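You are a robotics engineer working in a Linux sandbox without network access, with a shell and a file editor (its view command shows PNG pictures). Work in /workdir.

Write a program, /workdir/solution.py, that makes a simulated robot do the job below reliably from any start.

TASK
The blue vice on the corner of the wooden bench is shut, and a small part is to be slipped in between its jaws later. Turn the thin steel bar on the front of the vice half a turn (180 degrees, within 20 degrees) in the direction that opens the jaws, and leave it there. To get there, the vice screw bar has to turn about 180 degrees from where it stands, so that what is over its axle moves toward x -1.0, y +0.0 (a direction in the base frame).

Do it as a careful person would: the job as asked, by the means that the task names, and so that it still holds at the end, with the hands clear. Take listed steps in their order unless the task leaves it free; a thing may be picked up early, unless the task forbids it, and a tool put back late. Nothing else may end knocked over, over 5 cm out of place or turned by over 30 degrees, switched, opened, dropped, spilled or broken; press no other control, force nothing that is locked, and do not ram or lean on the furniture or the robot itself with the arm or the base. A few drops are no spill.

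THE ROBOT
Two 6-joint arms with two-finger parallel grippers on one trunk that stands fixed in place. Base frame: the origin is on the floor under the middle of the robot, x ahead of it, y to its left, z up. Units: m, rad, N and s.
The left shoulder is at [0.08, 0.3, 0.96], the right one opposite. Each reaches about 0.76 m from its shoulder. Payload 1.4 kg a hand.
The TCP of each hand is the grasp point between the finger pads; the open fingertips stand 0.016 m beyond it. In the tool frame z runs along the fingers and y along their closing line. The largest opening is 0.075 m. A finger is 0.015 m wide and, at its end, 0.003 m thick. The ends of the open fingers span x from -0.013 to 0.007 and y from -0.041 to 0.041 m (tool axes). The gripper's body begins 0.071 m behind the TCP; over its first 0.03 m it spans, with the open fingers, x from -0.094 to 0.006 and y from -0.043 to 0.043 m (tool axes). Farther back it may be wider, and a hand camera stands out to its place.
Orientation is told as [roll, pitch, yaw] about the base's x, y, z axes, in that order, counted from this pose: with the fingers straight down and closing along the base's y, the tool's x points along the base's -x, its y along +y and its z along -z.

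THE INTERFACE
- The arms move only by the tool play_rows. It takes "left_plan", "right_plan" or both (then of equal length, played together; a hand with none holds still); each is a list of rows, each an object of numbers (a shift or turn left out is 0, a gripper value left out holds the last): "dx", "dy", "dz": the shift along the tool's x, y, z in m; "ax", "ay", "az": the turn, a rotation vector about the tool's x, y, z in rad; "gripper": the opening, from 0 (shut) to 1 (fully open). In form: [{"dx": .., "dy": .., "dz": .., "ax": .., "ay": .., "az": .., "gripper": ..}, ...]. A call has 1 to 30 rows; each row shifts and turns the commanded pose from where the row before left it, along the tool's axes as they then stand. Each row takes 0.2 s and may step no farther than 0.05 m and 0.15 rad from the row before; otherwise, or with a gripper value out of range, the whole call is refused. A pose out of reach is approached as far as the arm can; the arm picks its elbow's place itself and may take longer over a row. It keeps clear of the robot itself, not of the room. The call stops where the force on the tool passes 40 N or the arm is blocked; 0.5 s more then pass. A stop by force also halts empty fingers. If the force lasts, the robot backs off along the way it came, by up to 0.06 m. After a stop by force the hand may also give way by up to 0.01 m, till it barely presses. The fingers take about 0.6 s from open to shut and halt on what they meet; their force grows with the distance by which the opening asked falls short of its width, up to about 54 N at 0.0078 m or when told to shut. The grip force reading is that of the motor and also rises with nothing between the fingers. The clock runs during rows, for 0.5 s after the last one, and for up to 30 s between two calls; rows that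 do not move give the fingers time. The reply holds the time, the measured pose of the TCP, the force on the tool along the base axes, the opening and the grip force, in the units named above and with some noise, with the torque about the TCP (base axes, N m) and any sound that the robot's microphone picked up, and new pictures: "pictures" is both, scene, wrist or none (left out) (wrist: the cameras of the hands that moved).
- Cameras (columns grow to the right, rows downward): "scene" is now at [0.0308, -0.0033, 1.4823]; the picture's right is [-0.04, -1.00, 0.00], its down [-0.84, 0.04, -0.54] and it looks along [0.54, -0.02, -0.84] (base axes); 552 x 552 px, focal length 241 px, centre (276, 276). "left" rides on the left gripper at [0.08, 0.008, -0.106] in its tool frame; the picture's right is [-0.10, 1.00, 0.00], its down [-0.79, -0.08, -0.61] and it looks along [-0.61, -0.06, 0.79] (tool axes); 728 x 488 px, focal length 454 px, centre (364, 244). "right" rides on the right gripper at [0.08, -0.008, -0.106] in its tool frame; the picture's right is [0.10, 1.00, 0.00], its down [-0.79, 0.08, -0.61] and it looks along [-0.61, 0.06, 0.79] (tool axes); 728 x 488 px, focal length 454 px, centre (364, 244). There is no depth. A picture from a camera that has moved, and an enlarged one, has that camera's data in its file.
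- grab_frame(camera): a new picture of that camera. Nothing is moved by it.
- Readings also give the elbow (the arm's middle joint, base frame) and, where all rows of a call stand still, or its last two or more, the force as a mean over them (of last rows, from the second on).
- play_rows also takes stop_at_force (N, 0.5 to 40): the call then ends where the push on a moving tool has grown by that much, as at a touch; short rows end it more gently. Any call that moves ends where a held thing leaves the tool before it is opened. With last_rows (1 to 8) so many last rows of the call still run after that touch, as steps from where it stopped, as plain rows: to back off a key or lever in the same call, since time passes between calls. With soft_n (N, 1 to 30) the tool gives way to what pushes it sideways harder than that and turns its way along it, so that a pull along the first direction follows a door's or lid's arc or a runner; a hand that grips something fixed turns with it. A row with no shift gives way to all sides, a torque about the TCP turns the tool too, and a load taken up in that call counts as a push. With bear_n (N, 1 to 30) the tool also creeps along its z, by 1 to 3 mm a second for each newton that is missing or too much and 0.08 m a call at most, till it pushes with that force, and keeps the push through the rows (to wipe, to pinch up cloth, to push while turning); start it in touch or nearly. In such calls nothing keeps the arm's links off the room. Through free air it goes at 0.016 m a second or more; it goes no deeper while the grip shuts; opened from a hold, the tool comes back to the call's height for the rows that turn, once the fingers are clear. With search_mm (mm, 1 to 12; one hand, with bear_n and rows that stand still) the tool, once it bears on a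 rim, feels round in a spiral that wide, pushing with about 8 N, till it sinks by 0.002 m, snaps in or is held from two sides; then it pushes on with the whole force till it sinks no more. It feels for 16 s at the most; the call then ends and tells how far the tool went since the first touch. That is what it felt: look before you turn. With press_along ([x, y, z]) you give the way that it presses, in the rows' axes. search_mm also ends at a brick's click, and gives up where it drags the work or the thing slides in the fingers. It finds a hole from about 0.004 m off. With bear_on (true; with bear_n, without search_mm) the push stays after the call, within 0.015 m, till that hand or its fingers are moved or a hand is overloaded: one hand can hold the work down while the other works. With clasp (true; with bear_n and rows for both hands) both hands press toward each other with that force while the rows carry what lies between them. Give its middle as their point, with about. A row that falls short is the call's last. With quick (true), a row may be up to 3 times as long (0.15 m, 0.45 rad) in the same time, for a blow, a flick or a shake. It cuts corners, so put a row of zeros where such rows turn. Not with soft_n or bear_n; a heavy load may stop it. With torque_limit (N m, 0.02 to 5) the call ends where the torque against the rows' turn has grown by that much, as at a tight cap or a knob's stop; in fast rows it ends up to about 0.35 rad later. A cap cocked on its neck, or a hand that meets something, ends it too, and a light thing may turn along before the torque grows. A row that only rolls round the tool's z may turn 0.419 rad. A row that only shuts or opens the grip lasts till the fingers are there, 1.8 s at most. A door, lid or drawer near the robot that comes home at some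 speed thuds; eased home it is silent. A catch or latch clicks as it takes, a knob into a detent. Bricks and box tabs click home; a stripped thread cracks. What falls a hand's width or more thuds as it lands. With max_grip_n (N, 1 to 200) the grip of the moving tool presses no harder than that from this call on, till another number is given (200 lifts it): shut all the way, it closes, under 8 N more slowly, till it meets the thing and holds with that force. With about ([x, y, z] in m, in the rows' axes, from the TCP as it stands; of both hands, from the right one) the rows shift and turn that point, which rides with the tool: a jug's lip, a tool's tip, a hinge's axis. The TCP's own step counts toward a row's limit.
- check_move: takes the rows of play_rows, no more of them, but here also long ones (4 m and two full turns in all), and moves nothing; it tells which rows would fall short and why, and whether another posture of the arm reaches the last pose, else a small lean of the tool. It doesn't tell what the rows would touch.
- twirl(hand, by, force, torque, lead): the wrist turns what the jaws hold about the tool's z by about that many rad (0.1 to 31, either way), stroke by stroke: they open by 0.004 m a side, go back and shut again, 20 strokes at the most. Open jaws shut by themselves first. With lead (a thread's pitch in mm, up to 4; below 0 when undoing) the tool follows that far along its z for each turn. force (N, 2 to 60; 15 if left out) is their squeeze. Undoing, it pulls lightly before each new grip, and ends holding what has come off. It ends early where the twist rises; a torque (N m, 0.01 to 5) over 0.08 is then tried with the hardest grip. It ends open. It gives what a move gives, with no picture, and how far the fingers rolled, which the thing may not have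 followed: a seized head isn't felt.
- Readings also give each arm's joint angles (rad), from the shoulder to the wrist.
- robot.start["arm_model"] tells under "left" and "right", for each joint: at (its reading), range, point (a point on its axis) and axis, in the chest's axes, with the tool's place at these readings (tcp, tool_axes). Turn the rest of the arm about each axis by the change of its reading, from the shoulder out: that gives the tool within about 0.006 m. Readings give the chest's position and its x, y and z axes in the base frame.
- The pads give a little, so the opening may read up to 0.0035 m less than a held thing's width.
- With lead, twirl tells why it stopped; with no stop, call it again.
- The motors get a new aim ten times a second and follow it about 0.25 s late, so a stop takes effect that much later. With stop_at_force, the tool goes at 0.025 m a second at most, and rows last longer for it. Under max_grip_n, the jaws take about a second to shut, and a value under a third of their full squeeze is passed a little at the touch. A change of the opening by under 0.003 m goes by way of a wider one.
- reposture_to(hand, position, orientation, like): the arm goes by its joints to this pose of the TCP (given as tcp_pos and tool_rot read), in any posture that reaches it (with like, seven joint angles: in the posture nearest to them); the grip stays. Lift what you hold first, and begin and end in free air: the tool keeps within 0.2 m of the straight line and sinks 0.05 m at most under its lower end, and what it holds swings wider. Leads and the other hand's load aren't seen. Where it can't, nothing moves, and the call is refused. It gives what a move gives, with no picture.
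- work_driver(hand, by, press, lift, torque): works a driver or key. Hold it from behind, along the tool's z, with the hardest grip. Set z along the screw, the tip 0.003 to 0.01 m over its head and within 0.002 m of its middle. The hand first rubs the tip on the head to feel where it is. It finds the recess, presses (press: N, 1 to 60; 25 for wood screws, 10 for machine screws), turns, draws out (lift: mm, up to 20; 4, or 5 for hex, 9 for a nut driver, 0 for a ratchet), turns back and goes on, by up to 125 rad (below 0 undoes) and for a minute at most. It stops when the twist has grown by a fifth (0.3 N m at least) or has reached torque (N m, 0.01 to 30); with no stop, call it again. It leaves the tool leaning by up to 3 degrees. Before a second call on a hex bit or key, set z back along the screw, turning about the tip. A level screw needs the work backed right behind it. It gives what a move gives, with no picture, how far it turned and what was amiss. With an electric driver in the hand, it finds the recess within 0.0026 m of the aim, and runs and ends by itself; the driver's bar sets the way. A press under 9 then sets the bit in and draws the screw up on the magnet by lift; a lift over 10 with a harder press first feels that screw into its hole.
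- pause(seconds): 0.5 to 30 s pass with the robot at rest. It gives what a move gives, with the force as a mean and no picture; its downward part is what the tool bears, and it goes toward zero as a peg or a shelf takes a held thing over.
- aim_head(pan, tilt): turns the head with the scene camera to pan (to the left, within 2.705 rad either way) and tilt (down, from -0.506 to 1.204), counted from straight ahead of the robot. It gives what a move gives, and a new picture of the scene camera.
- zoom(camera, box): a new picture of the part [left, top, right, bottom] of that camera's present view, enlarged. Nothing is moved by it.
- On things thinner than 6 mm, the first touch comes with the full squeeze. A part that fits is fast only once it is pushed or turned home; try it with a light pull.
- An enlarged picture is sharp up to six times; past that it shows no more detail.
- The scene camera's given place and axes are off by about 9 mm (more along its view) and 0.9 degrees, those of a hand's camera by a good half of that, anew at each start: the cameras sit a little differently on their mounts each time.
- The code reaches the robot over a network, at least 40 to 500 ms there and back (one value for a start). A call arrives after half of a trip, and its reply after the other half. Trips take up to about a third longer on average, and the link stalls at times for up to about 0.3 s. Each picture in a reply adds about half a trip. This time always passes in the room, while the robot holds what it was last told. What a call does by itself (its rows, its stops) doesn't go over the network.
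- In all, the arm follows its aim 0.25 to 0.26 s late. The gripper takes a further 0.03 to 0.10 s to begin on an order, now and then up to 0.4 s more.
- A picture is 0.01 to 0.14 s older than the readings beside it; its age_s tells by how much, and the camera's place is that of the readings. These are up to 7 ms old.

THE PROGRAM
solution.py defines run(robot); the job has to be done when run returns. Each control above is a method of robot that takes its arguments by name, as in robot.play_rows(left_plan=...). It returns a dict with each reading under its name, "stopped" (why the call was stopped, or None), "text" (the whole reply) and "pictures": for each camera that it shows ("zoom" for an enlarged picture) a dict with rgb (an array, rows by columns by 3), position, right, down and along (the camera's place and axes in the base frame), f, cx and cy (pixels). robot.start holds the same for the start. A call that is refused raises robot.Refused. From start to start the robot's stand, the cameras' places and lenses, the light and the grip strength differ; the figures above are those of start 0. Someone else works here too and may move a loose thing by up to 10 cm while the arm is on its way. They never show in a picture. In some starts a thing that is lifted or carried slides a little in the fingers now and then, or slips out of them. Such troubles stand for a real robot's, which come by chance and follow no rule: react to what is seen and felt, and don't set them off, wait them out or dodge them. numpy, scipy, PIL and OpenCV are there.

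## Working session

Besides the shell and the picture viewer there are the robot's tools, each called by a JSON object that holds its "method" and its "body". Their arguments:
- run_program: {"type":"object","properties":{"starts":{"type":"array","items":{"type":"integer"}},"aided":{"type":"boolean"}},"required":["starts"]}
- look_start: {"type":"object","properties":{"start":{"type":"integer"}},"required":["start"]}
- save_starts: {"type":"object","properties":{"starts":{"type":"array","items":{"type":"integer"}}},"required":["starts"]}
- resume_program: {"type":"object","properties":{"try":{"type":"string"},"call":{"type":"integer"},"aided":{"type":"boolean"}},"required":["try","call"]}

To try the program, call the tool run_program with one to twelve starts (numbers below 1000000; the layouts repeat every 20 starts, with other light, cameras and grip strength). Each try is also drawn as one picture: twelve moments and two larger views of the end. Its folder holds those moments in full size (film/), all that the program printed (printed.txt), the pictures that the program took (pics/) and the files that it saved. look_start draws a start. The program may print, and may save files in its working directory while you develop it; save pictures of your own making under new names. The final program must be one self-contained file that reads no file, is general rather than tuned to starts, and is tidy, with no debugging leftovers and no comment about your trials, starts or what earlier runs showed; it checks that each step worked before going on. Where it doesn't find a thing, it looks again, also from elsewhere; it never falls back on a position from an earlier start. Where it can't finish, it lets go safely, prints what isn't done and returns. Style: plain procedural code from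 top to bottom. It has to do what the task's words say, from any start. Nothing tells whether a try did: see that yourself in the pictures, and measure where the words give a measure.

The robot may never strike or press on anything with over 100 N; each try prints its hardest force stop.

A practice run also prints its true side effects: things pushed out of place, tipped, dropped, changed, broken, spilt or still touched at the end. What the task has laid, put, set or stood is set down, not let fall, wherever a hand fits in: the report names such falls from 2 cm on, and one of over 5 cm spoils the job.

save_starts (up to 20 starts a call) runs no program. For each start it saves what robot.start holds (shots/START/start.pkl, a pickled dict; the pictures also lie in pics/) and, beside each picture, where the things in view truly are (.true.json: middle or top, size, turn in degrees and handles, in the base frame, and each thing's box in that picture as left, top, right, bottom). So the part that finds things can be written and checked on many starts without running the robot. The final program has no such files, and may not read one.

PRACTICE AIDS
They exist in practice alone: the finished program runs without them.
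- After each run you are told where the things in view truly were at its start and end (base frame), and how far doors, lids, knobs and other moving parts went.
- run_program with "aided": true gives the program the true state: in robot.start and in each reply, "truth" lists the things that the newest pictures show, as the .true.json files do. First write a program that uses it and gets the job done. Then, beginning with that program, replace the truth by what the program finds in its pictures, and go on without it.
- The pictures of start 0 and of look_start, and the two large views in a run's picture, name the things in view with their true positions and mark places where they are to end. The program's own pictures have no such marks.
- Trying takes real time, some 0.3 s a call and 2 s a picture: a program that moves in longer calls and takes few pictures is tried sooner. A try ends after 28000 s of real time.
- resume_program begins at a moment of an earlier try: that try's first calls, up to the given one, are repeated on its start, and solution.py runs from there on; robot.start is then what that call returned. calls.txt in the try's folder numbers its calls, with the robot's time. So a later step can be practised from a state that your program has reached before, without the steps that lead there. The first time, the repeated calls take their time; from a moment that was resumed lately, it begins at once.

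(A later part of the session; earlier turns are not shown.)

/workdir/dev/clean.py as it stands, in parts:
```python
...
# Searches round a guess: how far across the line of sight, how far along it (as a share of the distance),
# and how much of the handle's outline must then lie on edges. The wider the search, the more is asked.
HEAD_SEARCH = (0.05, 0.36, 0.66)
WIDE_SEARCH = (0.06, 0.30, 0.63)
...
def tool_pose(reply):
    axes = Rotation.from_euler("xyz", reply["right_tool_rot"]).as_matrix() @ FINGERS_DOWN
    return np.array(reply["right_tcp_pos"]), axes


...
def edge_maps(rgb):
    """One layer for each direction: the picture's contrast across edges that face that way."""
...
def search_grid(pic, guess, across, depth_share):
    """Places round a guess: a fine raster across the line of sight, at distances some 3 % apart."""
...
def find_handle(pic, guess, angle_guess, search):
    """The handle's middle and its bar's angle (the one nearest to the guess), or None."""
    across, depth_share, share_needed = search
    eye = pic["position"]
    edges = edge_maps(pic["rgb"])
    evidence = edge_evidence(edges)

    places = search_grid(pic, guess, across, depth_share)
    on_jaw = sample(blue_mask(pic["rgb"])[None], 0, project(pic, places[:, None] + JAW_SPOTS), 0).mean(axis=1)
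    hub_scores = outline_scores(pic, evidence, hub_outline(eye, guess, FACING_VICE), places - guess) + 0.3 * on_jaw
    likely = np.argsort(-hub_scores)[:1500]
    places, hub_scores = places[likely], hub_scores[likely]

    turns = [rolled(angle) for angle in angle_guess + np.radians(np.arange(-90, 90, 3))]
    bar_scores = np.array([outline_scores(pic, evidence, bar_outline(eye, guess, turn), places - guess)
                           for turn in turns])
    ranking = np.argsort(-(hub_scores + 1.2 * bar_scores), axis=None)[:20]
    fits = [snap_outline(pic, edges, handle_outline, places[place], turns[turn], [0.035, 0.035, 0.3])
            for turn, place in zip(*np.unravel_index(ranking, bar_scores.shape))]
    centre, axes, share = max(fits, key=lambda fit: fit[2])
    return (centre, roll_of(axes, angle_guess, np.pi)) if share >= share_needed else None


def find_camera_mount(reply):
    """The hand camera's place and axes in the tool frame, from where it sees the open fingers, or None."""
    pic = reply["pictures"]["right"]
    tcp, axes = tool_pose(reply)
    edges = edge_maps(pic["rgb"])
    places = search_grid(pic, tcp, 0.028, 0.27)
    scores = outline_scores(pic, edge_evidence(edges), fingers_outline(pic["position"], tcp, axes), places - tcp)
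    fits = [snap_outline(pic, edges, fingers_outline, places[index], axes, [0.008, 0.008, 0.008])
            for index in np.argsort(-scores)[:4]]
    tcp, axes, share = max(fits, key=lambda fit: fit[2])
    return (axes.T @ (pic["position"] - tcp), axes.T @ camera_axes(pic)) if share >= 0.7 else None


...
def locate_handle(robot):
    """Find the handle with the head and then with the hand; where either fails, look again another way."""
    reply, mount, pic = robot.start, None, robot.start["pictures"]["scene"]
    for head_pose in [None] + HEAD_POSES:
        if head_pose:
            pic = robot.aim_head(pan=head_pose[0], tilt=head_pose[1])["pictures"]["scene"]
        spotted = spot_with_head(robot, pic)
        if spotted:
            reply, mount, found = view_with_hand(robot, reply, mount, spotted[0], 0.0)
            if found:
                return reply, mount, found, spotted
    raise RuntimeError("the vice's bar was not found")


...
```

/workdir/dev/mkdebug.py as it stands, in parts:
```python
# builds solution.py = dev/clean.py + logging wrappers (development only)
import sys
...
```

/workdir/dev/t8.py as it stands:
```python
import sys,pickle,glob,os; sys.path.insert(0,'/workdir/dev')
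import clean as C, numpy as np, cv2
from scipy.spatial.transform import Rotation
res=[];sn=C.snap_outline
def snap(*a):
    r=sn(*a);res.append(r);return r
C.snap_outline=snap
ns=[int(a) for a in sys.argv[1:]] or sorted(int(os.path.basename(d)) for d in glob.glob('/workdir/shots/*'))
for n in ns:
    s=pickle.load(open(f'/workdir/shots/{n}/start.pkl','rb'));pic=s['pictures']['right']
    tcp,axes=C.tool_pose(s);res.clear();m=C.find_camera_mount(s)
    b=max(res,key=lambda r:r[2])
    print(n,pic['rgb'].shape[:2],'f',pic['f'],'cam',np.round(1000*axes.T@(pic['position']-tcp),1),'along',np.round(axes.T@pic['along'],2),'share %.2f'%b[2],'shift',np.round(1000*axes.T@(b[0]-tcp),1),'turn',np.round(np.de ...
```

{"method": "run_program", "body": {"starts": [11,1094,1000,1107,1135,1138,1047,1003,1067,1121,1127,1112]}}

```text
start 11: the program ran to its end; ended at 63 s after 16 calls; force stops 0; side effects: none; picture: runs/017_start11/film.png
truly, at the start (base frame, m): vice screw bar middle [0.48, 0.1, 0.926], turned to -0.0 degrees (shut 0.0, open 200.0); vice jaw middle [0.48, 0.175, 0.95], slid to -0.0 (shut 0.0, open 0.08); memory module middle [0.484, 0.651, 1.039], turned 178.0 degrees; third left parts cabinet drawer middle [0.484, 0.685, 0.982], slid to 0.0 (shut 0.0, open 0.125)
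truly, at the end (base frame, m): vice screw bar middle [0.48, 0.097, 0.926], turned to 181.4 degrees (shut 0.0, open 200.0); vice jaw middle [0.48, 0.172, 0.95], slid to 0.003 (shut 0.0, open 0.08); memory module middle [0.484, 0.651, 1.039], turned 178.0 degrees; third left parts cabinet drawer middle [0.484, 0.685, 0.982], slid to 0.0 (shut 0.0, open 0.125)
truly, parts that move: vice screw bar turns from 0 (shut) to 200 (open) degrees: -0 at the start, -0 to 181.4 on the way, 181.4 at the end; vice jaw slides from 0 (shut) to 80 (open) mm: -0 at the start, -0 to 3 on the way, 3 at the end; third left parts cabinet drawer slides from 0 (shut) to 125 (open) mm: 0 at the start, 0 to 0 on the way, 0 at the end; bottom left parts cabinet drawer slides from 0 (shut) to 125 (open) mm: 0 at the start, 0 to 0 on the way, 0 at the end
Done: the bar is turned by 182 degrees of the 180 wanted.
The jaws have opened by 3.0 mm.

start 1094: the program ran to its end; ended at 58 s after 14 calls; force stops 0; side effects: none; picture: runs/017_start1094/film.png
truly, at the start (base frame, m): vice screw bar middle [0.48, 0.1, 0.926], turned to -0.0 degrees (shut 0.0, open 200.0); vice jaw middle [0.48, 0.175, 0.95], slid to -0.0 (shut 0.0, open 0.08); spare wireless card middle [0.484, 0.661, 0.966], turned -180.0 degrees; memory module middle [0.484, 0.651, 1.039], turned 178.0 degrees; bottom left parts cabinet drawer middle [0.484, 0.685, 0.909], slid to 0.0 (shut 0.0, open 0.125); third left parts cabinet drawer middle [0.484, 0.685, 0.982], slid to 0.0 (shut 0.0, open 0.125)
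truly, at the end (base frame, m): vice screw bar middle [0.48, 0.097, 0.926], turned to 178.9 degrees (shut 0.0, open 200.0); vice jaw middle [0.48, 0.172, 0.95], slid to 0.003 (shut 0.0, open 0.08); spare wireless card middle [0.484, 0.661, 0.966], turned -180.0 degrees; memory module middle [0.484, 0.651, 1.039], turned 178.0 degrees; bottom left parts cabinet drawer middle [0.484, 0.685, 0.909], slid to 0.0 (shut 0.0, open 0.125); third left parts cabinet drawer middle [0.484, 0.685, 0.982], slid to 0.0 (shut 0.0, open 0.125)
truly, parts that move: vice screw bar turns from 0 (shut) to 200 (open) degrees: -0 at the start, -0 to 178.9 on the way, 178.9 at the end; vice jaw slides from 0 (shut) to 80 (open) mm: -0 at the start, -0 to 3 on the way, 3 at the end; bottom left parts cabinet drawer slides from 0 (shut) to 125 (open) mm: 0 at the start, 0 to 0 on the way, 0 at the end; third left parts cabinet drawer slides from 0 (shut) to 125 (open) mm: 0 at the start, 0 to 0 on the way, 0 at the end
Done: the bar is turned by 179 degrees of the 180 wanted.
The jaws have opened by 2.9 mm.

start 1000: the program ran to its end; ended at 61 s after 14 calls; force stops 0; side effects: none; picture: runs/017_start1000/film.png
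truly, at the start (base frame, m): vice screw bar middle [0.48, 0.15, 0.926], turned to -0.0 degrees (shut 0.0, open 200.0); vice jaw middle [0.48, 0.225, 0.95], slid to -0.0 (shut 0.0, open 0.08)
truly, at the end (base frame, m): vice screw bar middle [0.48, 0.147, 0.926], turned to 180.3 degrees (shut 0.0, open 200.0); vice jaw middle [0.48, 0.222, 0.95], slid to 0.003 (shut 0.0, open 0.08)
truly, parts that move: vice screw bar turns from 0 (shut) to 200 (open) degrees: -0 at the start, -0 to 180.3 on the way, 180.3 at the end; vice jaw slides from 0 (shut) to 80 (open) mm: -0 at the start, -0 to 3 on the way, 3 at the end
Done: the bar is turned by 180 degrees of the 180 wanted.
The jaws have opened by 2.8 mm.

start 1107: the program ran to its end; ended at 54 s after 14 calls; force stops 0; side effects: none; picture: runs/017_start1107/film.png
truly, at the start (base frame, m): vice screw bar middle [0.48, 0.1, 0.926], turned to -0.0 degrees (shut 0.0, open 200.0); vice jaw middle [0.48, 0.175, 0.95], slid to -0.0 (shut 0.0, open 0.08); third left parts cabinet drawer middle [0.484, 0.685, 0.982], slid to 0.0 (shut 0.0, open 0.125)
truly, at the end (base frame, m): vice screw bar middle [0.48, 0.097, 0.926], turned to 181.2 degrees (shut 0.0, open 200.0); vice jaw middle [0.48, 0.172, 0.95], slid to 0.003 (shut 0.0, open 0.08); third left parts cabinet drawer middle [0.484, 0.685, 0.982], slid to 0.0 (shut 0.0, open 0.125)
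truly, parts that move: vice screw bar turns from 0 (shut) to 200 (open) degrees: -0 at the start, -0 to 181.3 on the way, 181.2 at the end; vice jaw slides from 0 (shut) to 80 (open) mm: -0 at the start, -0 to 3 on the way, 3 at the end; third left parts cabinet drawer slides from 0 (shut) to 125 (open) mm: 0 at the start, 0 to 0 on the way, 0 at the end; bottom left parts cabinet drawer slides from 0 (shut) to 125 (open) mm: 0 at the start, 0 to 0 on the way, 0 at the end
Done: the bar is turned by 181 degrees of the 180 wanted.
The jaws have opened by 3.0 mm.

start 1135: the program ran to its end; ended at 56 s after 14 calls; force stops 0; side effects: none; picture: runs/017_start1135/film.png
truly, at the start (base frame, m): vice screw bar middle [0.48, 0.1, 0.926], turned to -0.0 degrees (shut 0.0, open 200.0); vice jaw middle [0.48, 0.175, 0.95], slid to -0.0 (shut 0.0, open 0.08); memory module middle [0.484, 0.651, 1.039], turned 178.0 degrees; third left parts cabinet drawer middle [0.484, 0.685, 0.982], slid to 0.0 (shut 0.0, open 0.125)
truly, at the end (base frame, m): vice screw bar middle [0.48, 0.097, 0.926], turned to 178.9 degrees (shut 0.0, open 200.0); vice jaw middle [0.48, 0.172, 0.95], slid to 0.003 (shut 0.0, open 0.08); memory module middle [0.484, 0.651, 1.039], turned 178.0 degrees; third left parts cabinet drawer middle [0.484, 0.685, 0.982], slid to 0.0 (shut 0.0, open 0.125)
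truly, parts that move: vice screw bar turns from 0 (shut) to 200 (open) degrees: -0 at the start, -0 to 178.9 on the way, 178.9 at the end; vice jaw slides from 0 (shut) to 80 (open) mm: -0 at the start, -0 to 3 on the way, 3 at the end; third left parts cabinet drawer slides from 0 (shut) to 125 (open) mm: 0 at the start, 0 to 0 on the way, 0 at the end; bottom left parts cabinet drawer slides from 0 (shut) to 125 (open) mm: 0 at the start, 0 to 0 on the way, 0 at the end
Done: the bar is turned by 179 degrees of the 180 wanted.
The jaws have opened by 2.9 mm.

start 1138: the program ran to its end; ended at 54 s after 14 calls; force stops 0; side effects: none; picture: runs/017_start1138/film.png
truly, at the start (base frame, m): vice screw bar middle [0.48, 0.1, 0.926], turned to -0.0 degrees (shut 0.0, open 200.0); vice jaw middle [0.48, 0.175, 0.95], slid to -0.0 (shut 0.0, open 0.08); memory module middle [0.484, 0.651, 1.039], turned 178.0 degrees; bottom left parts cabinet drawer middle [0.484, 0.685, 0.909], slid to 0.0 (shut 0.0, open 0.125); third left parts cabinet drawer middle [0.484, 0.685, 0.982], slid to 0.0 (shut 0.0, open 0.125)
truly, at the end (base frame, m): vice screw bar middle [0.48, 0.097, 0.926], turned to 181.0 degrees (shut 0.0, open 200.0); vice jaw middle [0.48, 0.172, 0.95], slid to 0.003 (shut 0.0, open 0.08); memory module middle [0.484, 0.651, 1.039], turned 178.0 degrees; bottom left parts cabinet drawer middle [0.484, 0.685, 0.909], slid to 0.0 (shut 0.0, open 0.125); third left parts cabinet drawer middle [0.484, 0.685, 0.982], slid to 0.0 (shut 0.0, open 0.125)
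truly, parts that move: vice screw bar turns from 0 (shut) to 200 (open) degrees: -0 at the start, -0 to 181 on the way, 181 at the end; vice jaw slides from 0 (shut) to 80 (open) mm: -0 at the start, -0 to 3 on the way, 3 at the end; bottom left parts cabinet drawer slides from 0 (shut) to 125 (open) mm: 0 at the start, 0 to 0 on the way, 0 at the end; third left parts cabinet drawer slides from 0 (shut) to 125 (open) mm: 0 at the start, 0 to 0 on the way, 0 at the end
Done: the bar is turned by 181 degrees of the 180 wanted.
The jaws have opened by 3.0 mm.

start 1047: the program ran to its end; ended at 54 s after 14 calls; force stops 0; side effects: none; picture: runs/017_start1047/film.png
truly, at the start (base frame, m): vice screw bar middle [0.48, 0.1, 0.926], turned to -0.0 degrees (shut 0.0, open 200.0); vice jaw middle [0.48, 0.175, 0.95], slid to -0.0 (shut 0.0, open 0.08)
truly, at the end (base frame, m): vice screw bar middle [0.48, 0.097, 0.926], turned to 180.6 degrees (shut 0.0, open 200.0); vice jaw middle [0.48, 0.172, 0.95], slid to 0.003 (shut 0.0, open 0.08)
truly, parts that move: vice screw bar turns from 0 (shut) to 200 (open) degrees: -0 at the start, -0 to 180.6 on the way, 180.6 at the end; vice jaw slides from 0 (shut) to 80 (open) mm: -0 at the start, -0 to 3 on the way, 3 at the end; bottom left parts cabinet drawer slides from 0 (shut) to 125 (open) mm: 0 at the start, 0 to 0 on the way, 0 at the end; third left parts cabinet drawer slides from 0 (shut) to 125 (open) mm: 0 at the start, 0 to 0 on the way, 0 at the end
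Done: the bar is turned by 181 degrees of the 180 wanted.
The jaws have opened by 3.1 mm.

start 1003: the program ran to its end; ended at 58 s after 14 calls; force stops 0; side effects: none; picture: runs/017_start1003/film.png
truly, at the start (base frame, m): vice screw bar middle [0.48, 0.1, 0.926], turned to -0.0 degrees (shut 0.0, open 200.0); vice jaw middle [0.48, 0.175, 0.95], slid to -0.0 (shut 0.0, open 0.08); spare wireless card middle [0.484, 0.661, 0.966], turned -180.0 degrees; memory module middle [0.484, 0.651, 1.039], turned 178.0 degrees; third left parts cabinet drawer middle [0.484, 0.685, 0.982], slid to 0.0 (shut 0.0, open 0.125)
truly, at the end (base frame, m): vice screw bar middle [0.48, 0.097, 0.926], turned to 179.3 degrees (shut 0.0, open 200.0); vice jaw middle [0.48, 0.172, 0.95], slid to 0.003 (shut 0.0, open 0.08); spare wireless card middle [0.484, 0.661, 0.966], turned -180.0 degrees; memory module middle [0.484, 0.651, 1.039], turned 178.0 degrees; third left parts cabinet drawer middle [0.484, 0.685, 0.982], slid to 0.0 (shut 0.0, open 0.125)
truly, parts that move: vice screw bar turns from 0 (shut) to 200 (open) degrees: -0 at the start, -0 to 179.3 on the way, 179.3 at the end; vice jaw slides from 0 (shut) to 80 (open) mm: -0 at the start, -0 to 3 on the way, 3 at the end; third left parts cabinet drawer slides from 0 (shut) to 125 (open) mm: 0 at the start, 0 to 0 on the way, 0 at the end; bottom left parts cabinet drawer slides from 0 (shut) to 125 (open) mm: 0 at the start, 0 to 0 on the way, 0 at the end
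Done: the bar is turned by 179 degrees of the 180 wanted.
The jaws have opened by 2.9 mm.

start 1067: the program ran to its end; ended at 57 s after 14 calls; force stops 0; side effects: none; picture: runs/017_start1067/film.png
truly, at the start (base frame, m): vice screw bar middle [0.48, 0.1, 0.926], turned to -0.0 degrees (shut 0.0, open 200.0); vice jaw middle [0.48, 0.175, 0.95], slid to -0.0 (shut 0.0, open 0.08); spare wireless card middle [0.484, 0.661, 0.966], turned -180.0 degrees; memory module middle [0.484, 0.651, 1.039], turned 178.0 degrees; bottom left parts cabinet drawer middle [0.484, 0.685, 0.909], slid to 0.0 (shut 0.0, open 0.125); third left parts cabinet drawer middle [0.484, 0.685, 0.982], slid to 0.0 (shut 0.0, open 0.125)
truly, at the end (base frame, m): vice screw bar middle [0.48, 0.097, 0.926], turned to 182.0 degrees (shut 0.0, open 200.0); vice jaw middle [0.48, 0.172, 0.95], slid to 0.003 (shut 0.0, open 0.08); spare wireless card middle [0.484, 0.661, 0.966], turned -180.0 degrees; memory module middle [0.484, 0.651, 1.039], turned 178.0 degrees; bottom left parts cabinet drawer middle [0.484, 0.685, 0.909], slid to 0.0 (shut 0.0, open 0.125); third left parts cabinet drawer middle [0.484, 0.685, 0.982], slid to 0.0 (shut 0.0, open 0.125)
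truly, parts that move: vice screw bar turns from 0 (shut) to 200 (open) degrees: -0 at the start, -0 to 182 on the way, 182 at the end; vice jaw slides from 0 (shut) to 80 (open) mm: -0 at the start, -0 to 3 on the way, 3 at the end; bottom left parts cabinet drawer slides from 0 (shut) to 125 (open) mm: 0 at the start, 0 to 0 on the way, 0 at the end; third left parts cabinet drawer slides from 0 (shut) to 125 (open) mm: 0 at the start, 0 to 0 on the way, 0 at the end
Done: the bar is turned by 182 degrees of the 180 wanted.
The jaws have opened by 3.0 mm.

start 1121: the program ran to its end; ended at 56 s after 15 calls; force stops 0; side effects: none; picture: runs/017_start1121/film.png
truly, at the start (base frame, m): vice screw bar middle [0.53, 0.05, 0.926], turned to -0.0 degrees (shut 0.0, open 200.0); vice jaw middle [0.53, 0.125, 0.95], slid to -0.0 (shut 0.0, open 0.08); bottom left parts cabinet drawer middle [0.534, 0.635, 0.909], slid to 0.0 (shut 0.0, open 0.125); memory module middle [0.534, 0.601, 1.039], turned 178.0 degrees; third left parts cabinet drawer middle [0.534, 0.635, 0.982], slid to 0.0 (shut 0.0, open 0.125); second left parts cabinet drawer middle [0.534, 0.635, 1.055], slid to 0.0 (shut 0.0, open 0.125)
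truly, at the end (base frame, m): vice screw bar middle [0.53, 0.047, 0.926], turned to 179.6 degrees (shut 0.0, open 200.0); vice jaw middle [0.53, 0.122, 0.95], slid to 0.003 (shut 0.0, open 0.08); bottom left parts cabinet drawer middle [0.534, 0.635, 0.909], slid to 0.0 (shut 0.0, open 0.125); memory module middle [0.534, 0.601, 1.039], turned 178.0 degrees; third left parts cabinet drawer middle [0.534, 0.635, 0.982], slid to 0.0 (shut 0.0, open 0.125); second left parts cabinet drawer middle [0.534, 0.635, 1.055], slid to 0.0 (shut 0.0, open 0.125)
truly, parts that move: vice screw bar turns from 0 (shut) to 200 (open) degrees: -0 at the start, -0 to 179.6 on the way, 179.6 at the end; vice jaw slides from 0 (shut) to 80 (open) mm: -0 at the start, -0 to 3 on the way, 3 at the end; bottom left parts cabinet drawer slides from 0 (shut) to 125 (open) mm: 0 at the start, 0 to 0 on the way, 0 at the end; third left parts cabinet drawer slides from 0 (shut) to 125 (open) mm: 0 at the start, 0 to 0 on the way, 0 at the end; second left parts cabinet drawer slides from 0 (shut) to 125 (open) mm: 0 at the start, 0 to 0 on the way, 0 at the end
Done: the bar is turned by 179 degrees of the 180 wanted.
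The jaws have opened by 2.9 mm.

start 1127: the program ran to its end; ended at 57 s after 14 calls; force stops 0; side effects: none; picture: runs/017_start1127/film.png
truly, at the start (base frame, m): vice screw bar middle [0.48, 0.1, 0.926], turned to -0.0 degrees (shut 0.0, open 200.0); vice jaw middle [0.48, 0.175, 0.95], slid to -0.0 (shut 0.0, open 0.08); spare wireless card middle [0.484, 0.661, 0.966], turned -180.0 degrees; third left parts cabinet drawer middle [0.484, 0.685, 0.982], slid to 0.0 (shut 0.0, open 0.125)
truly, at the end (base frame, m): vice screw bar middle [0.48, 0.097, 0.926], turned to 181.9 degrees (shut 0.0, open 200.0); vice jaw middle [0.48, 0.172, 0.95], slid to 0.003 (shut 0.0, open 0.08); spare wireless card middle [0.484, 0.661, 0.966], turned -180.0 degrees; third left parts cabinet drawer middle [0.484, 0.685, 0.982], slid to 0.0 (shut 0.0, open 0.125)
truly, parts that move: vice screw bar turns from 0 (shut) to 200 (open) degrees: -0 at the start, -0 to 181.9 on the way, 181.9 at the end; vice jaw slides from 0 (shut) to 80 (open) mm: -0 at the start, -0 to 3 on the way, 3 at the end; third left parts cabinet drawer slides from 0 (shut) to 125 (open) mm: 0 at the start, 0 to 0 on the way, 0 at the end; bottom left parts cabinet drawer slides from 0 (shut) to 125 (open) mm: 0 at the start, 0 to 0 on the way, 0 at the end
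Done: the bar is turned by 182 degrees of the 180 wanted.
The jaws have opened by 2.9 mm.

start 1112: the program ran to its end; ended at 55 s after 14 calls; force stops 0; side effects: none; picture: runs/017_start1112/film.png
truly, at the start (base frame, m): vice screw bar middle [0.53, 0.05, 0.926], turned to -0.0 degrees (shut 0.0, open 200.0); vice jaw middle [0.53, 0.125, 0.95], slid to -0.0 (shut 0.0, open 0.08); spare wireless card middle [0.534, 0.611, 0.966], turned -180.0 degrees; bottom left parts cabinet drawer middle [0.534, 0.635, 0.909], slid to 0.0 (shut 0.0, open 0.125); memory module middle [0.534, 0.601, 1.039], turned 178.0 degrees; third left parts cabinet drawer middle [0.534, 0.635, 0.982], slid to 0.0 (shut 0.0, open 0.125); second left parts cabinet drawer middle [0.534, 0.635, 1.055], slid to 0.0 (shut 0.0, open 0.125)
truly, at the end (base frame, m): vice screw bar middle [0.53, 0.047, 0.926], turned to 180.0 degrees (shut 0.0, open 200.0); vice jaw middle [0.53, 0.122, 0.95], slid to 0.003 (shut 0.0, open 0.08); spare wireless card middle [0.534, 0.611, 0.966], turned -180.0 degrees; bottom left parts cabinet drawer middle [0.534, 0.635, 0.909], slid to 0.0 (shut 0.0, open 0.125); memory module middle [0.534, 0.601, 1.039], turned 178.0 degrees; third left parts cabinet drawer middle [0.534, 0.635, 0.982], slid to 0.0 (shut 0.0, open 0.125); second left parts cabinet drawer middle [0.534, 0.635, 1.055], slid to 0.0 (shut 0.0, open 0.125)
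truly, parts that move: vice screw bar turns from 0 (shut) to 200 (open) degrees: -0 at the start, -0 to 180 on the way, 180 at the end; vice jaw slides from 0 (shut) to 80 (open) mm: -0 at the start, -0 to 3 on the way, 3 at the end; bottom left parts cabinet drawer slides from 0 (shut) to 125 (open) mm: 0 at the start, 0 to 0 on the way, 0 at the end; third left parts cabinet drawer slides from 0 (shut) to 125 (open) mm: 0 at the start, 0 to 0 on the way, 0 at the end; second left parts cabinet drawer slides from 0 (shut) to 125 (open) mm: 0 at the start, 0 to 0 on the way, 0 at the end
Done: the bar is turned by 180 degrees of the 180 wanted.
The jaws have opened by 3.0 mm.
```

```bash
cd /workdir && for d in runs/017_start*; do echo -n "$(basename $d) "; grep find $d/trace.txt | awk '{printf "%s:%s%s ", $2,$4,($5=="None"?"(None)":"")}'; echo; done; echo; cut -c1-160 runs/017_start11/trace.txt; python3 - <<'EOF'
import re,glob,numpy as np
for d in sorted(glob.glob('/workdir/runs/017_start*')):
    F=[np.linalg.norm(eval(m)) for m in re.findall(r' F (\[.*?\])',open(d+'/trace.txt').read())]
    print(d[-4:],'maxF %.1f'%max(F),end='; ')
EOF
```

```text
017_start1000 0.05:0.82 0.06:0.73 0.03:0.71 0.02:0.70 0.02:0.69 0.02:0.66 0.02:0.67 0.02:0.67 0.02:0.70 0.06:0.71 0.02:0.78 
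017_start1003 0.05:0.87 0.06:0.74 0.03:0.76 0.02:0.81 0.02:0.79 0.02:0.73 0.02:0.76 0.02:0.78 0.02:0.75 0.06:0.78 0.02:0.85 
017_start1047 0.05:0.81 0.06:0.72 0.03:0.76 0.02:0.75 0.02:0.78 0.02:0.77 0.02:0.73 0.02:0.70 0.02:0.76 0.06:0.72 0.02:0.83 
017_start1067 0.05:0.85 0.06:0.80 0.03:0.82 0.02:0.77 0.02:0.79 0.02:0.75 0.02:0.77 0.02:0.72 0.02:0.79 0.06:0.74 0.02:0.86 
017_start1094 0.05:0.83 0.06:0.79 0.03:0.76 0.02:0.76 0.02:0.77 0.02:0.77 0.02:0.73 0.02:0.69 0.02:0.76 0.06:0.72 0.02:0.81 
017_start11 0.05:0.87 0.06:0.73 0.03:0.79 0.02:0.76 0.02:0.75 0.02:0.75 0.02:0.76 0.02:0.71 0.02:0.68 0.02:0.72 0.02:0.77 0.06:0.72 0.02:0.82 
017_start1107 0.05:0.88 0.06:0.75 0.03:0.80 0.02:0.78 0.02:0.85 0.02:0.78 0.02:0.76 0.02:0.72 0.02:0.78 0.06:0.78 0.02:0.86 
017_start1112 0.05:0.86 0.06:0.74 0.03:0.76 0.02:0.78 0.02:0.79 0.02:0.78 0.02:0.73 0.02:0.70 0.02:0.75 0.06:0.79 0.02:0.85 
017_start1121 0.05:0.85 0.06:0.82 0.03:0.79 0.02:0.77 0.02:0.77 0.02:0.79 0.02:0.78 0.02:0.73 0.02:0.74 0.02:0.81 0.06:0.74 0.02:0.88 
017_start1127 0.05:0.87 0.06:0.77 0.03:0.80 0.02:0.79 0.02:0.77 0.02:0.75 0.02:0.75 0.02:0.74 0.02:0.78 0.06:0.73 0.02:0.87 
017_start1135 0.05:0.85 0.06:0.70 0.03:0.77 0.02:0.75 0.02:0.72 0.02:0.70 0.02:0.69 0.02:0.67 0.02:0.77 0.06:0.74 0.02:0.84 
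017_start1138 0.05:0.84 0.06:0.76 0.03:0.77 0.02:0.79 0.02:0.82 0.02:0.76 0.02:0.77 0.02:0.74 0.02:0.76 0.06:0.76 0.02:0.83 

  find 0.05 score 0.87 ([470.0, 102.2, 921.0], -0.7) 2.0s
play_rows 17 6.3 [425.4, 11.5, 924.7] roll 0.5 z [0.5, 0.0] F [-0.7, -0.9, 1.8] T [-0.01, 0.03, -0.02] 0.0748 0.1 q6 0.349 None
  find 0.06 score 0.73 ([466.2, 98.7, 936.8], 3.8) 2.7s
play_rows 4 12.3 [465.8, 47.8, 938.1] roll 3.5 z [-0.3, 0.2] F [-3.6, -1.9, 2.1] T [0.01, -0.02, 0.06] 0.0748 0.1 q6 0.379 None
  find 0.03 score 0.79 ([472.0, 103.3, 934.5], 4.0) 1.8s
play_rows 4 17.1 [472.1, 99.6, 935.5] roll 3.7 z [-0.4, -0.0] F [-4.5, -3.4, 2.5] T [0.02, 0.01, 0.03] 0.0748 0.1 q6 0.466 None
  find 0.02 score 0.76 ([472.4, 100.2, 934.9], 3.8) 1.6s
play_rows 3 20.1 [473.5, 97.7, 935.2] roll 4.3 z [0.1, 0.4] F [0.7, 0.0, 1.3] T [0.0, 0.03, 0.04] 0.0748 0.0 q6 0.469 None
  find 0.02 score 0.75 ([474.1, 98.3, 934.6], 3.7) 1.5s
play_rows 3 23.0 [473.4, 94.7, 932.0] roll 3.9 z [0.1, 0.0] F [5.8, 2.7, -3.1] T [0.05, -0.04, 0.03] 0.0748 0.1 q6 0.464 None
  find 0.02 score 0.75 ([471.0, 95.3, 934.4], 3.9) 1.7s
play_rows 2 26.3 [472.9, 94.2, 935.2] roll 4.6 z [0.1, 0.6] F [-0.4, 1.3, 0.8] T [0.98, 0.1, 0.02] 0.0292 58.8 q6 0.464 None
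  find 0.02 score 0.76 ([471.6, 95.4, 934.7], 4.1) 1.5s
play_rows 9 30.4 [474.0, 94.8, 938.7] roll 49.2 z [-0.2, 0.8] F [5.0, 2.9, -0.2] T [0.1, 0.14, 0.04] 0.0291 59.3 q6 0.471 None
  find 0.02 score 0.71 ([472.6, 95.1, 936.7], 49.2) 1.7s
play_rows 9 34.7 [471.9, 95.2, 941.9] roll 94.0 z [-0.3, 0.8] F [3.8, 1.9, 1.8] T [0.01, 0.14, -0.38] 0.029 59.0 q6 0.503 None
  find 0.02 score 0.68 ([472.1, 97.7, 942.0], 94.4) 2.0s
play_rows 9 39.3 [468.6, 94.7, 942.3] roll 138.3 z [-0.6, 1.0] F [-4.3, -1.5, 1.1] T [0.94, 0.33, -1.08] 0.029 59.3 q6 0.532 None
  find 0.02 score 0.72 ([469.9, 95.5, 940.8], 138.1) 2.0s
play_rows 9 43.9 [465.5, 93.4, 940.0] roll 184.1 z [-1.2, 0.6] F [-2.6, -1.7, 1.6] T [1.19, 0.25, 0.16] 0.0296 59.0 q6 0.534 None
  find 0.02 score 0.77 ([466.2, 95.1, 939.5], 184.2) 2.1s
play_rows 1 47.2 [467.5, 93.0, 934.2] roll 183.5 z [-0.5, 0.1] F [-1.9, -0.5, 1.4] T [0.03, -0.01, 0.06] 0.0752 0.1 q6 0.546 None
play_rows 4 48.6 [471.2, 43.1, 920.5] roll 182.0 z [0.2, -1.0] F [3.8, 2.0, -3.0] T [-0.04, 0.11, -0.09] 0.0752 0.1 q6 0.454 None
play_rows 27 54.8 [425.6, 6.2, 946.5] roll 2.6 z [-0.1, 0.7] F [1.3, 0.5, 1.2] T [0.03, -0.04, -0.03] 0.0752 0.0 q6 0.328 None
  find 0.06 score 0.72 ([469.8, 95.2, 936.1], 185.4) 3.3s
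play_rows 17 62.2 [395.2, -302.7, 877.0] roll -1.5 z [-1.5, -57.3] F [4.2, 0.3, -0.7] T [0.02, 0.0, -0.07] 0.0752 0.2 q6 1.576 None
  find 0.02 score 0.82 ([469.6, 99.1, 921.6], 0.6) 2.0s
1000 maxF 13.9; 1003 maxF 7.3; 1047 maxF 9.0; 1067 maxF 11.8; 1094 maxF 7.9; rt11 maxF 7.1; 1107 maxF 8.4; 1112 maxF 7.8; 1121 maxF 10.3; 1127 maxF 10.2; 1135 maxF 9.5; 1138 maxF 5.5; 
```

View /workdir/runs/017_start1094/film.png

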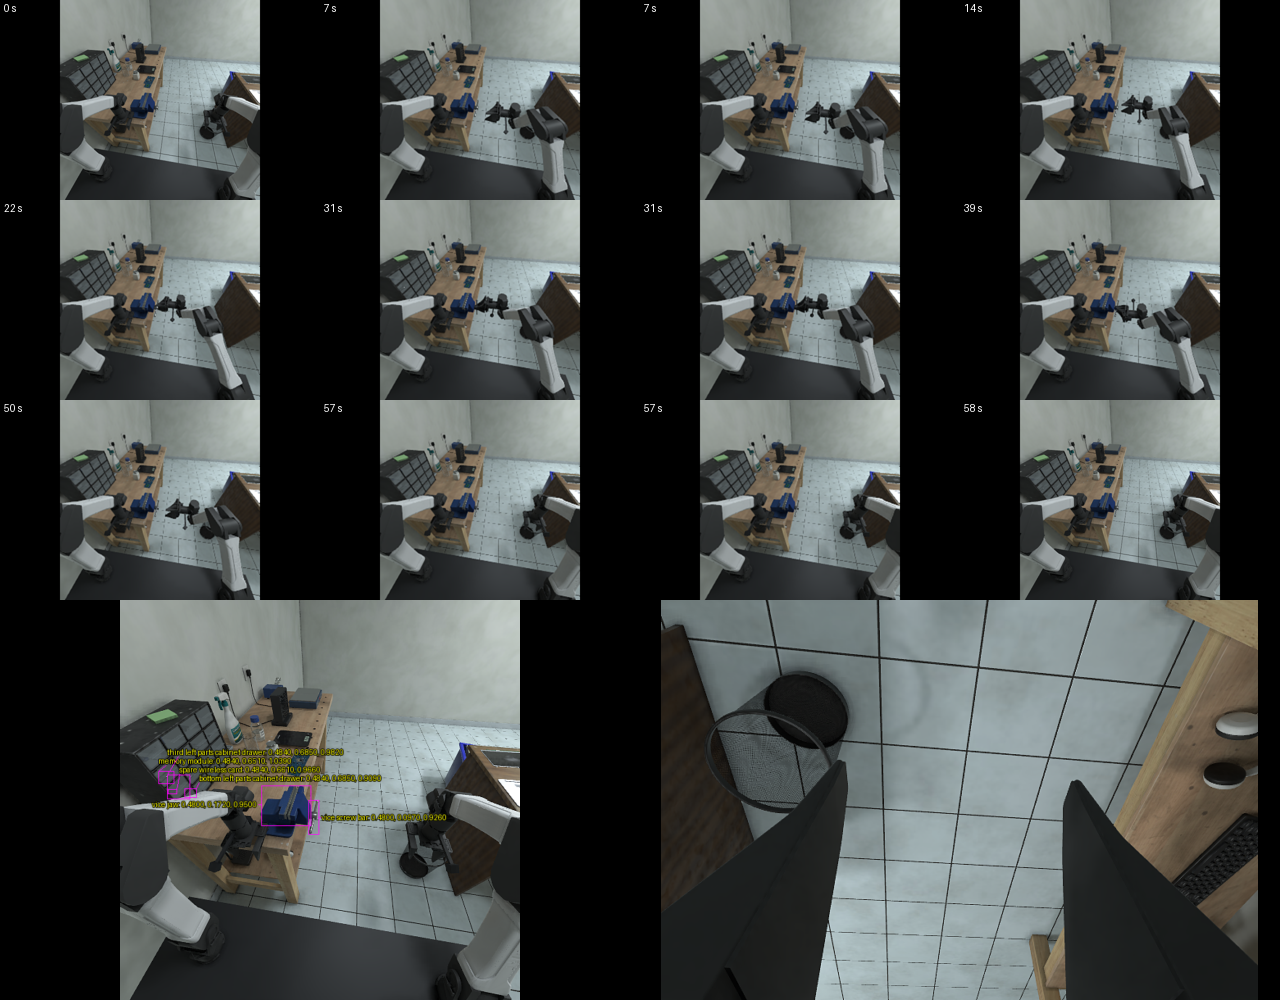

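```bash
cd /workdir && python3 - <<'EOF'
s=open('dev/clean.py').read()
def rep(a,b,n=1):
    global s
    assert s.count(a)==n,(a,s.count(a))
    s=s.replace(a,b)
rep('''# and how much of the handle's outline must then lie on edges. The wider the search, the more is asked.
''','''# and how much of the outline must then lie on edges. A wider search has more false matches to turn down.
FINGER_SEARCH = (0.028, 0.27, 0.70)
''')
rep('''    pic = reply["pictures"]["right"]
    tcp, axes = tool_pose(reply)
    edges = edge_maps(pic["rgb"])
    places = search_grid(pic, tcp, 0.028, 0.27)
''','''    across, depth_share, share_needed = FINGER_SEARCH
    pic = reply["pictures"]["right"]
    tcp, axes = tool_pose(reply)
    edges = edge_maps(pic["rgb"])
    places = search_grid(pic, tcp, across, depth_share)
''')
rep('if share >= 0.7 else None','if share >= share_needed else None')
rep('''RuntimeError("the vice's bar was not found")''','''RuntimeError("the cameras could not locate the vice's bar, so it has not been turned")''')
open('dev/clean.py','w').write(s)
EOF
cp dev/clean.py solution.py && python3 -m pyflakes solution.py 2>&1 | head; python3 dev/t8.py 11 1094 1107; awk 'length>120' solution.py; grep -n -i -E "open\(|truth|trace|debug|start [0-9]" solution.py; sed -n 28,52p solution.py; md5sum solution.py
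```

```text
python3.13: No module named pyflakes
11 (488, 728) f 453.5 cam [  78.4   -7.5 -105.4] along [-0.61  0.06  0.79] share 0.89 shift [  7.8  -0.3 -16.4] turn [-0.  -0.8  0.1]
1094 (488, 728) f 453.5 cam [  79.2   -7.1 -105.8] along [-0.61  0.06  0.79] share 0.91 shift [  8.2  -0.  -19.2] turn [ 0.1 -0.8  0.1]
1107 (488, 728) f 453.5 cam [  76.1   -7.2 -100. ] along [-0.61  0.06  0.79] share 0.94 shift [-9.1 -1.9 15.5] turn [-0.6 -0.6  0.4]
RIGHT_SHOULDER, ARM_REACH = np.array([0.08, -0.3, 0.96]), 0.76

# The handle's shape. Its frame: origin where the bar crosses the screw, x along the bar, z into the vice.
HUB_RADIUS, HUB_FRONT, HUB_BACK = 0.0147, -0.011, 0.0165
BAR_RADIUS = 0.0046
KNOB_AT, KNOB_RADIUS = 0.0745, 0.0064
# Spots on the blue front jaw, behind and over the hub, from the handle's middle (base axes).
JAW_SPOTS = np.array([[x, 0.022, z] for x in (-0.012, 0.0, 0.012) for z in (0.026, 0.034)])

# Outline of the open finger on the tool's +y side as the hand's camera sees it (tool frame).
FINGER_OUTLINE = np.array([[-0.0260, 0.0375, -0.0060], [-0.0074, 0.0375, 0.0160], [0.0050, 0.0375, 0.0160],
                           [0.0045, 0.0405, 0.0160], [0.0045, 0.0445, -0.0114], [0.0046, 0.0527, -0.0320]])

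# Searches round a guess: how far across the line of sight, how far along it (as a share of the distance),
# and how much of the outline must then lie on edges. A wider search has more false matches to turn down.
FINGER_SEARCH = (0.028, 0.27, 0.70)
HEAD_SEARCH = (0.05, 0.36, 0.66)
WIDE_SEARCH = (0.06, 0.30, 0.63)
NEAR_SEARCH = (0.03, 0.15, 0.58)
CLOSE_SEARCH = (0.02, 0.12, 0.52)
EDGE_DIRECTIONS = 12


# ---------------------------------------------------------------- geometry

90f61a3bd9544f74a2c008f3b24e319c  solution.py
```

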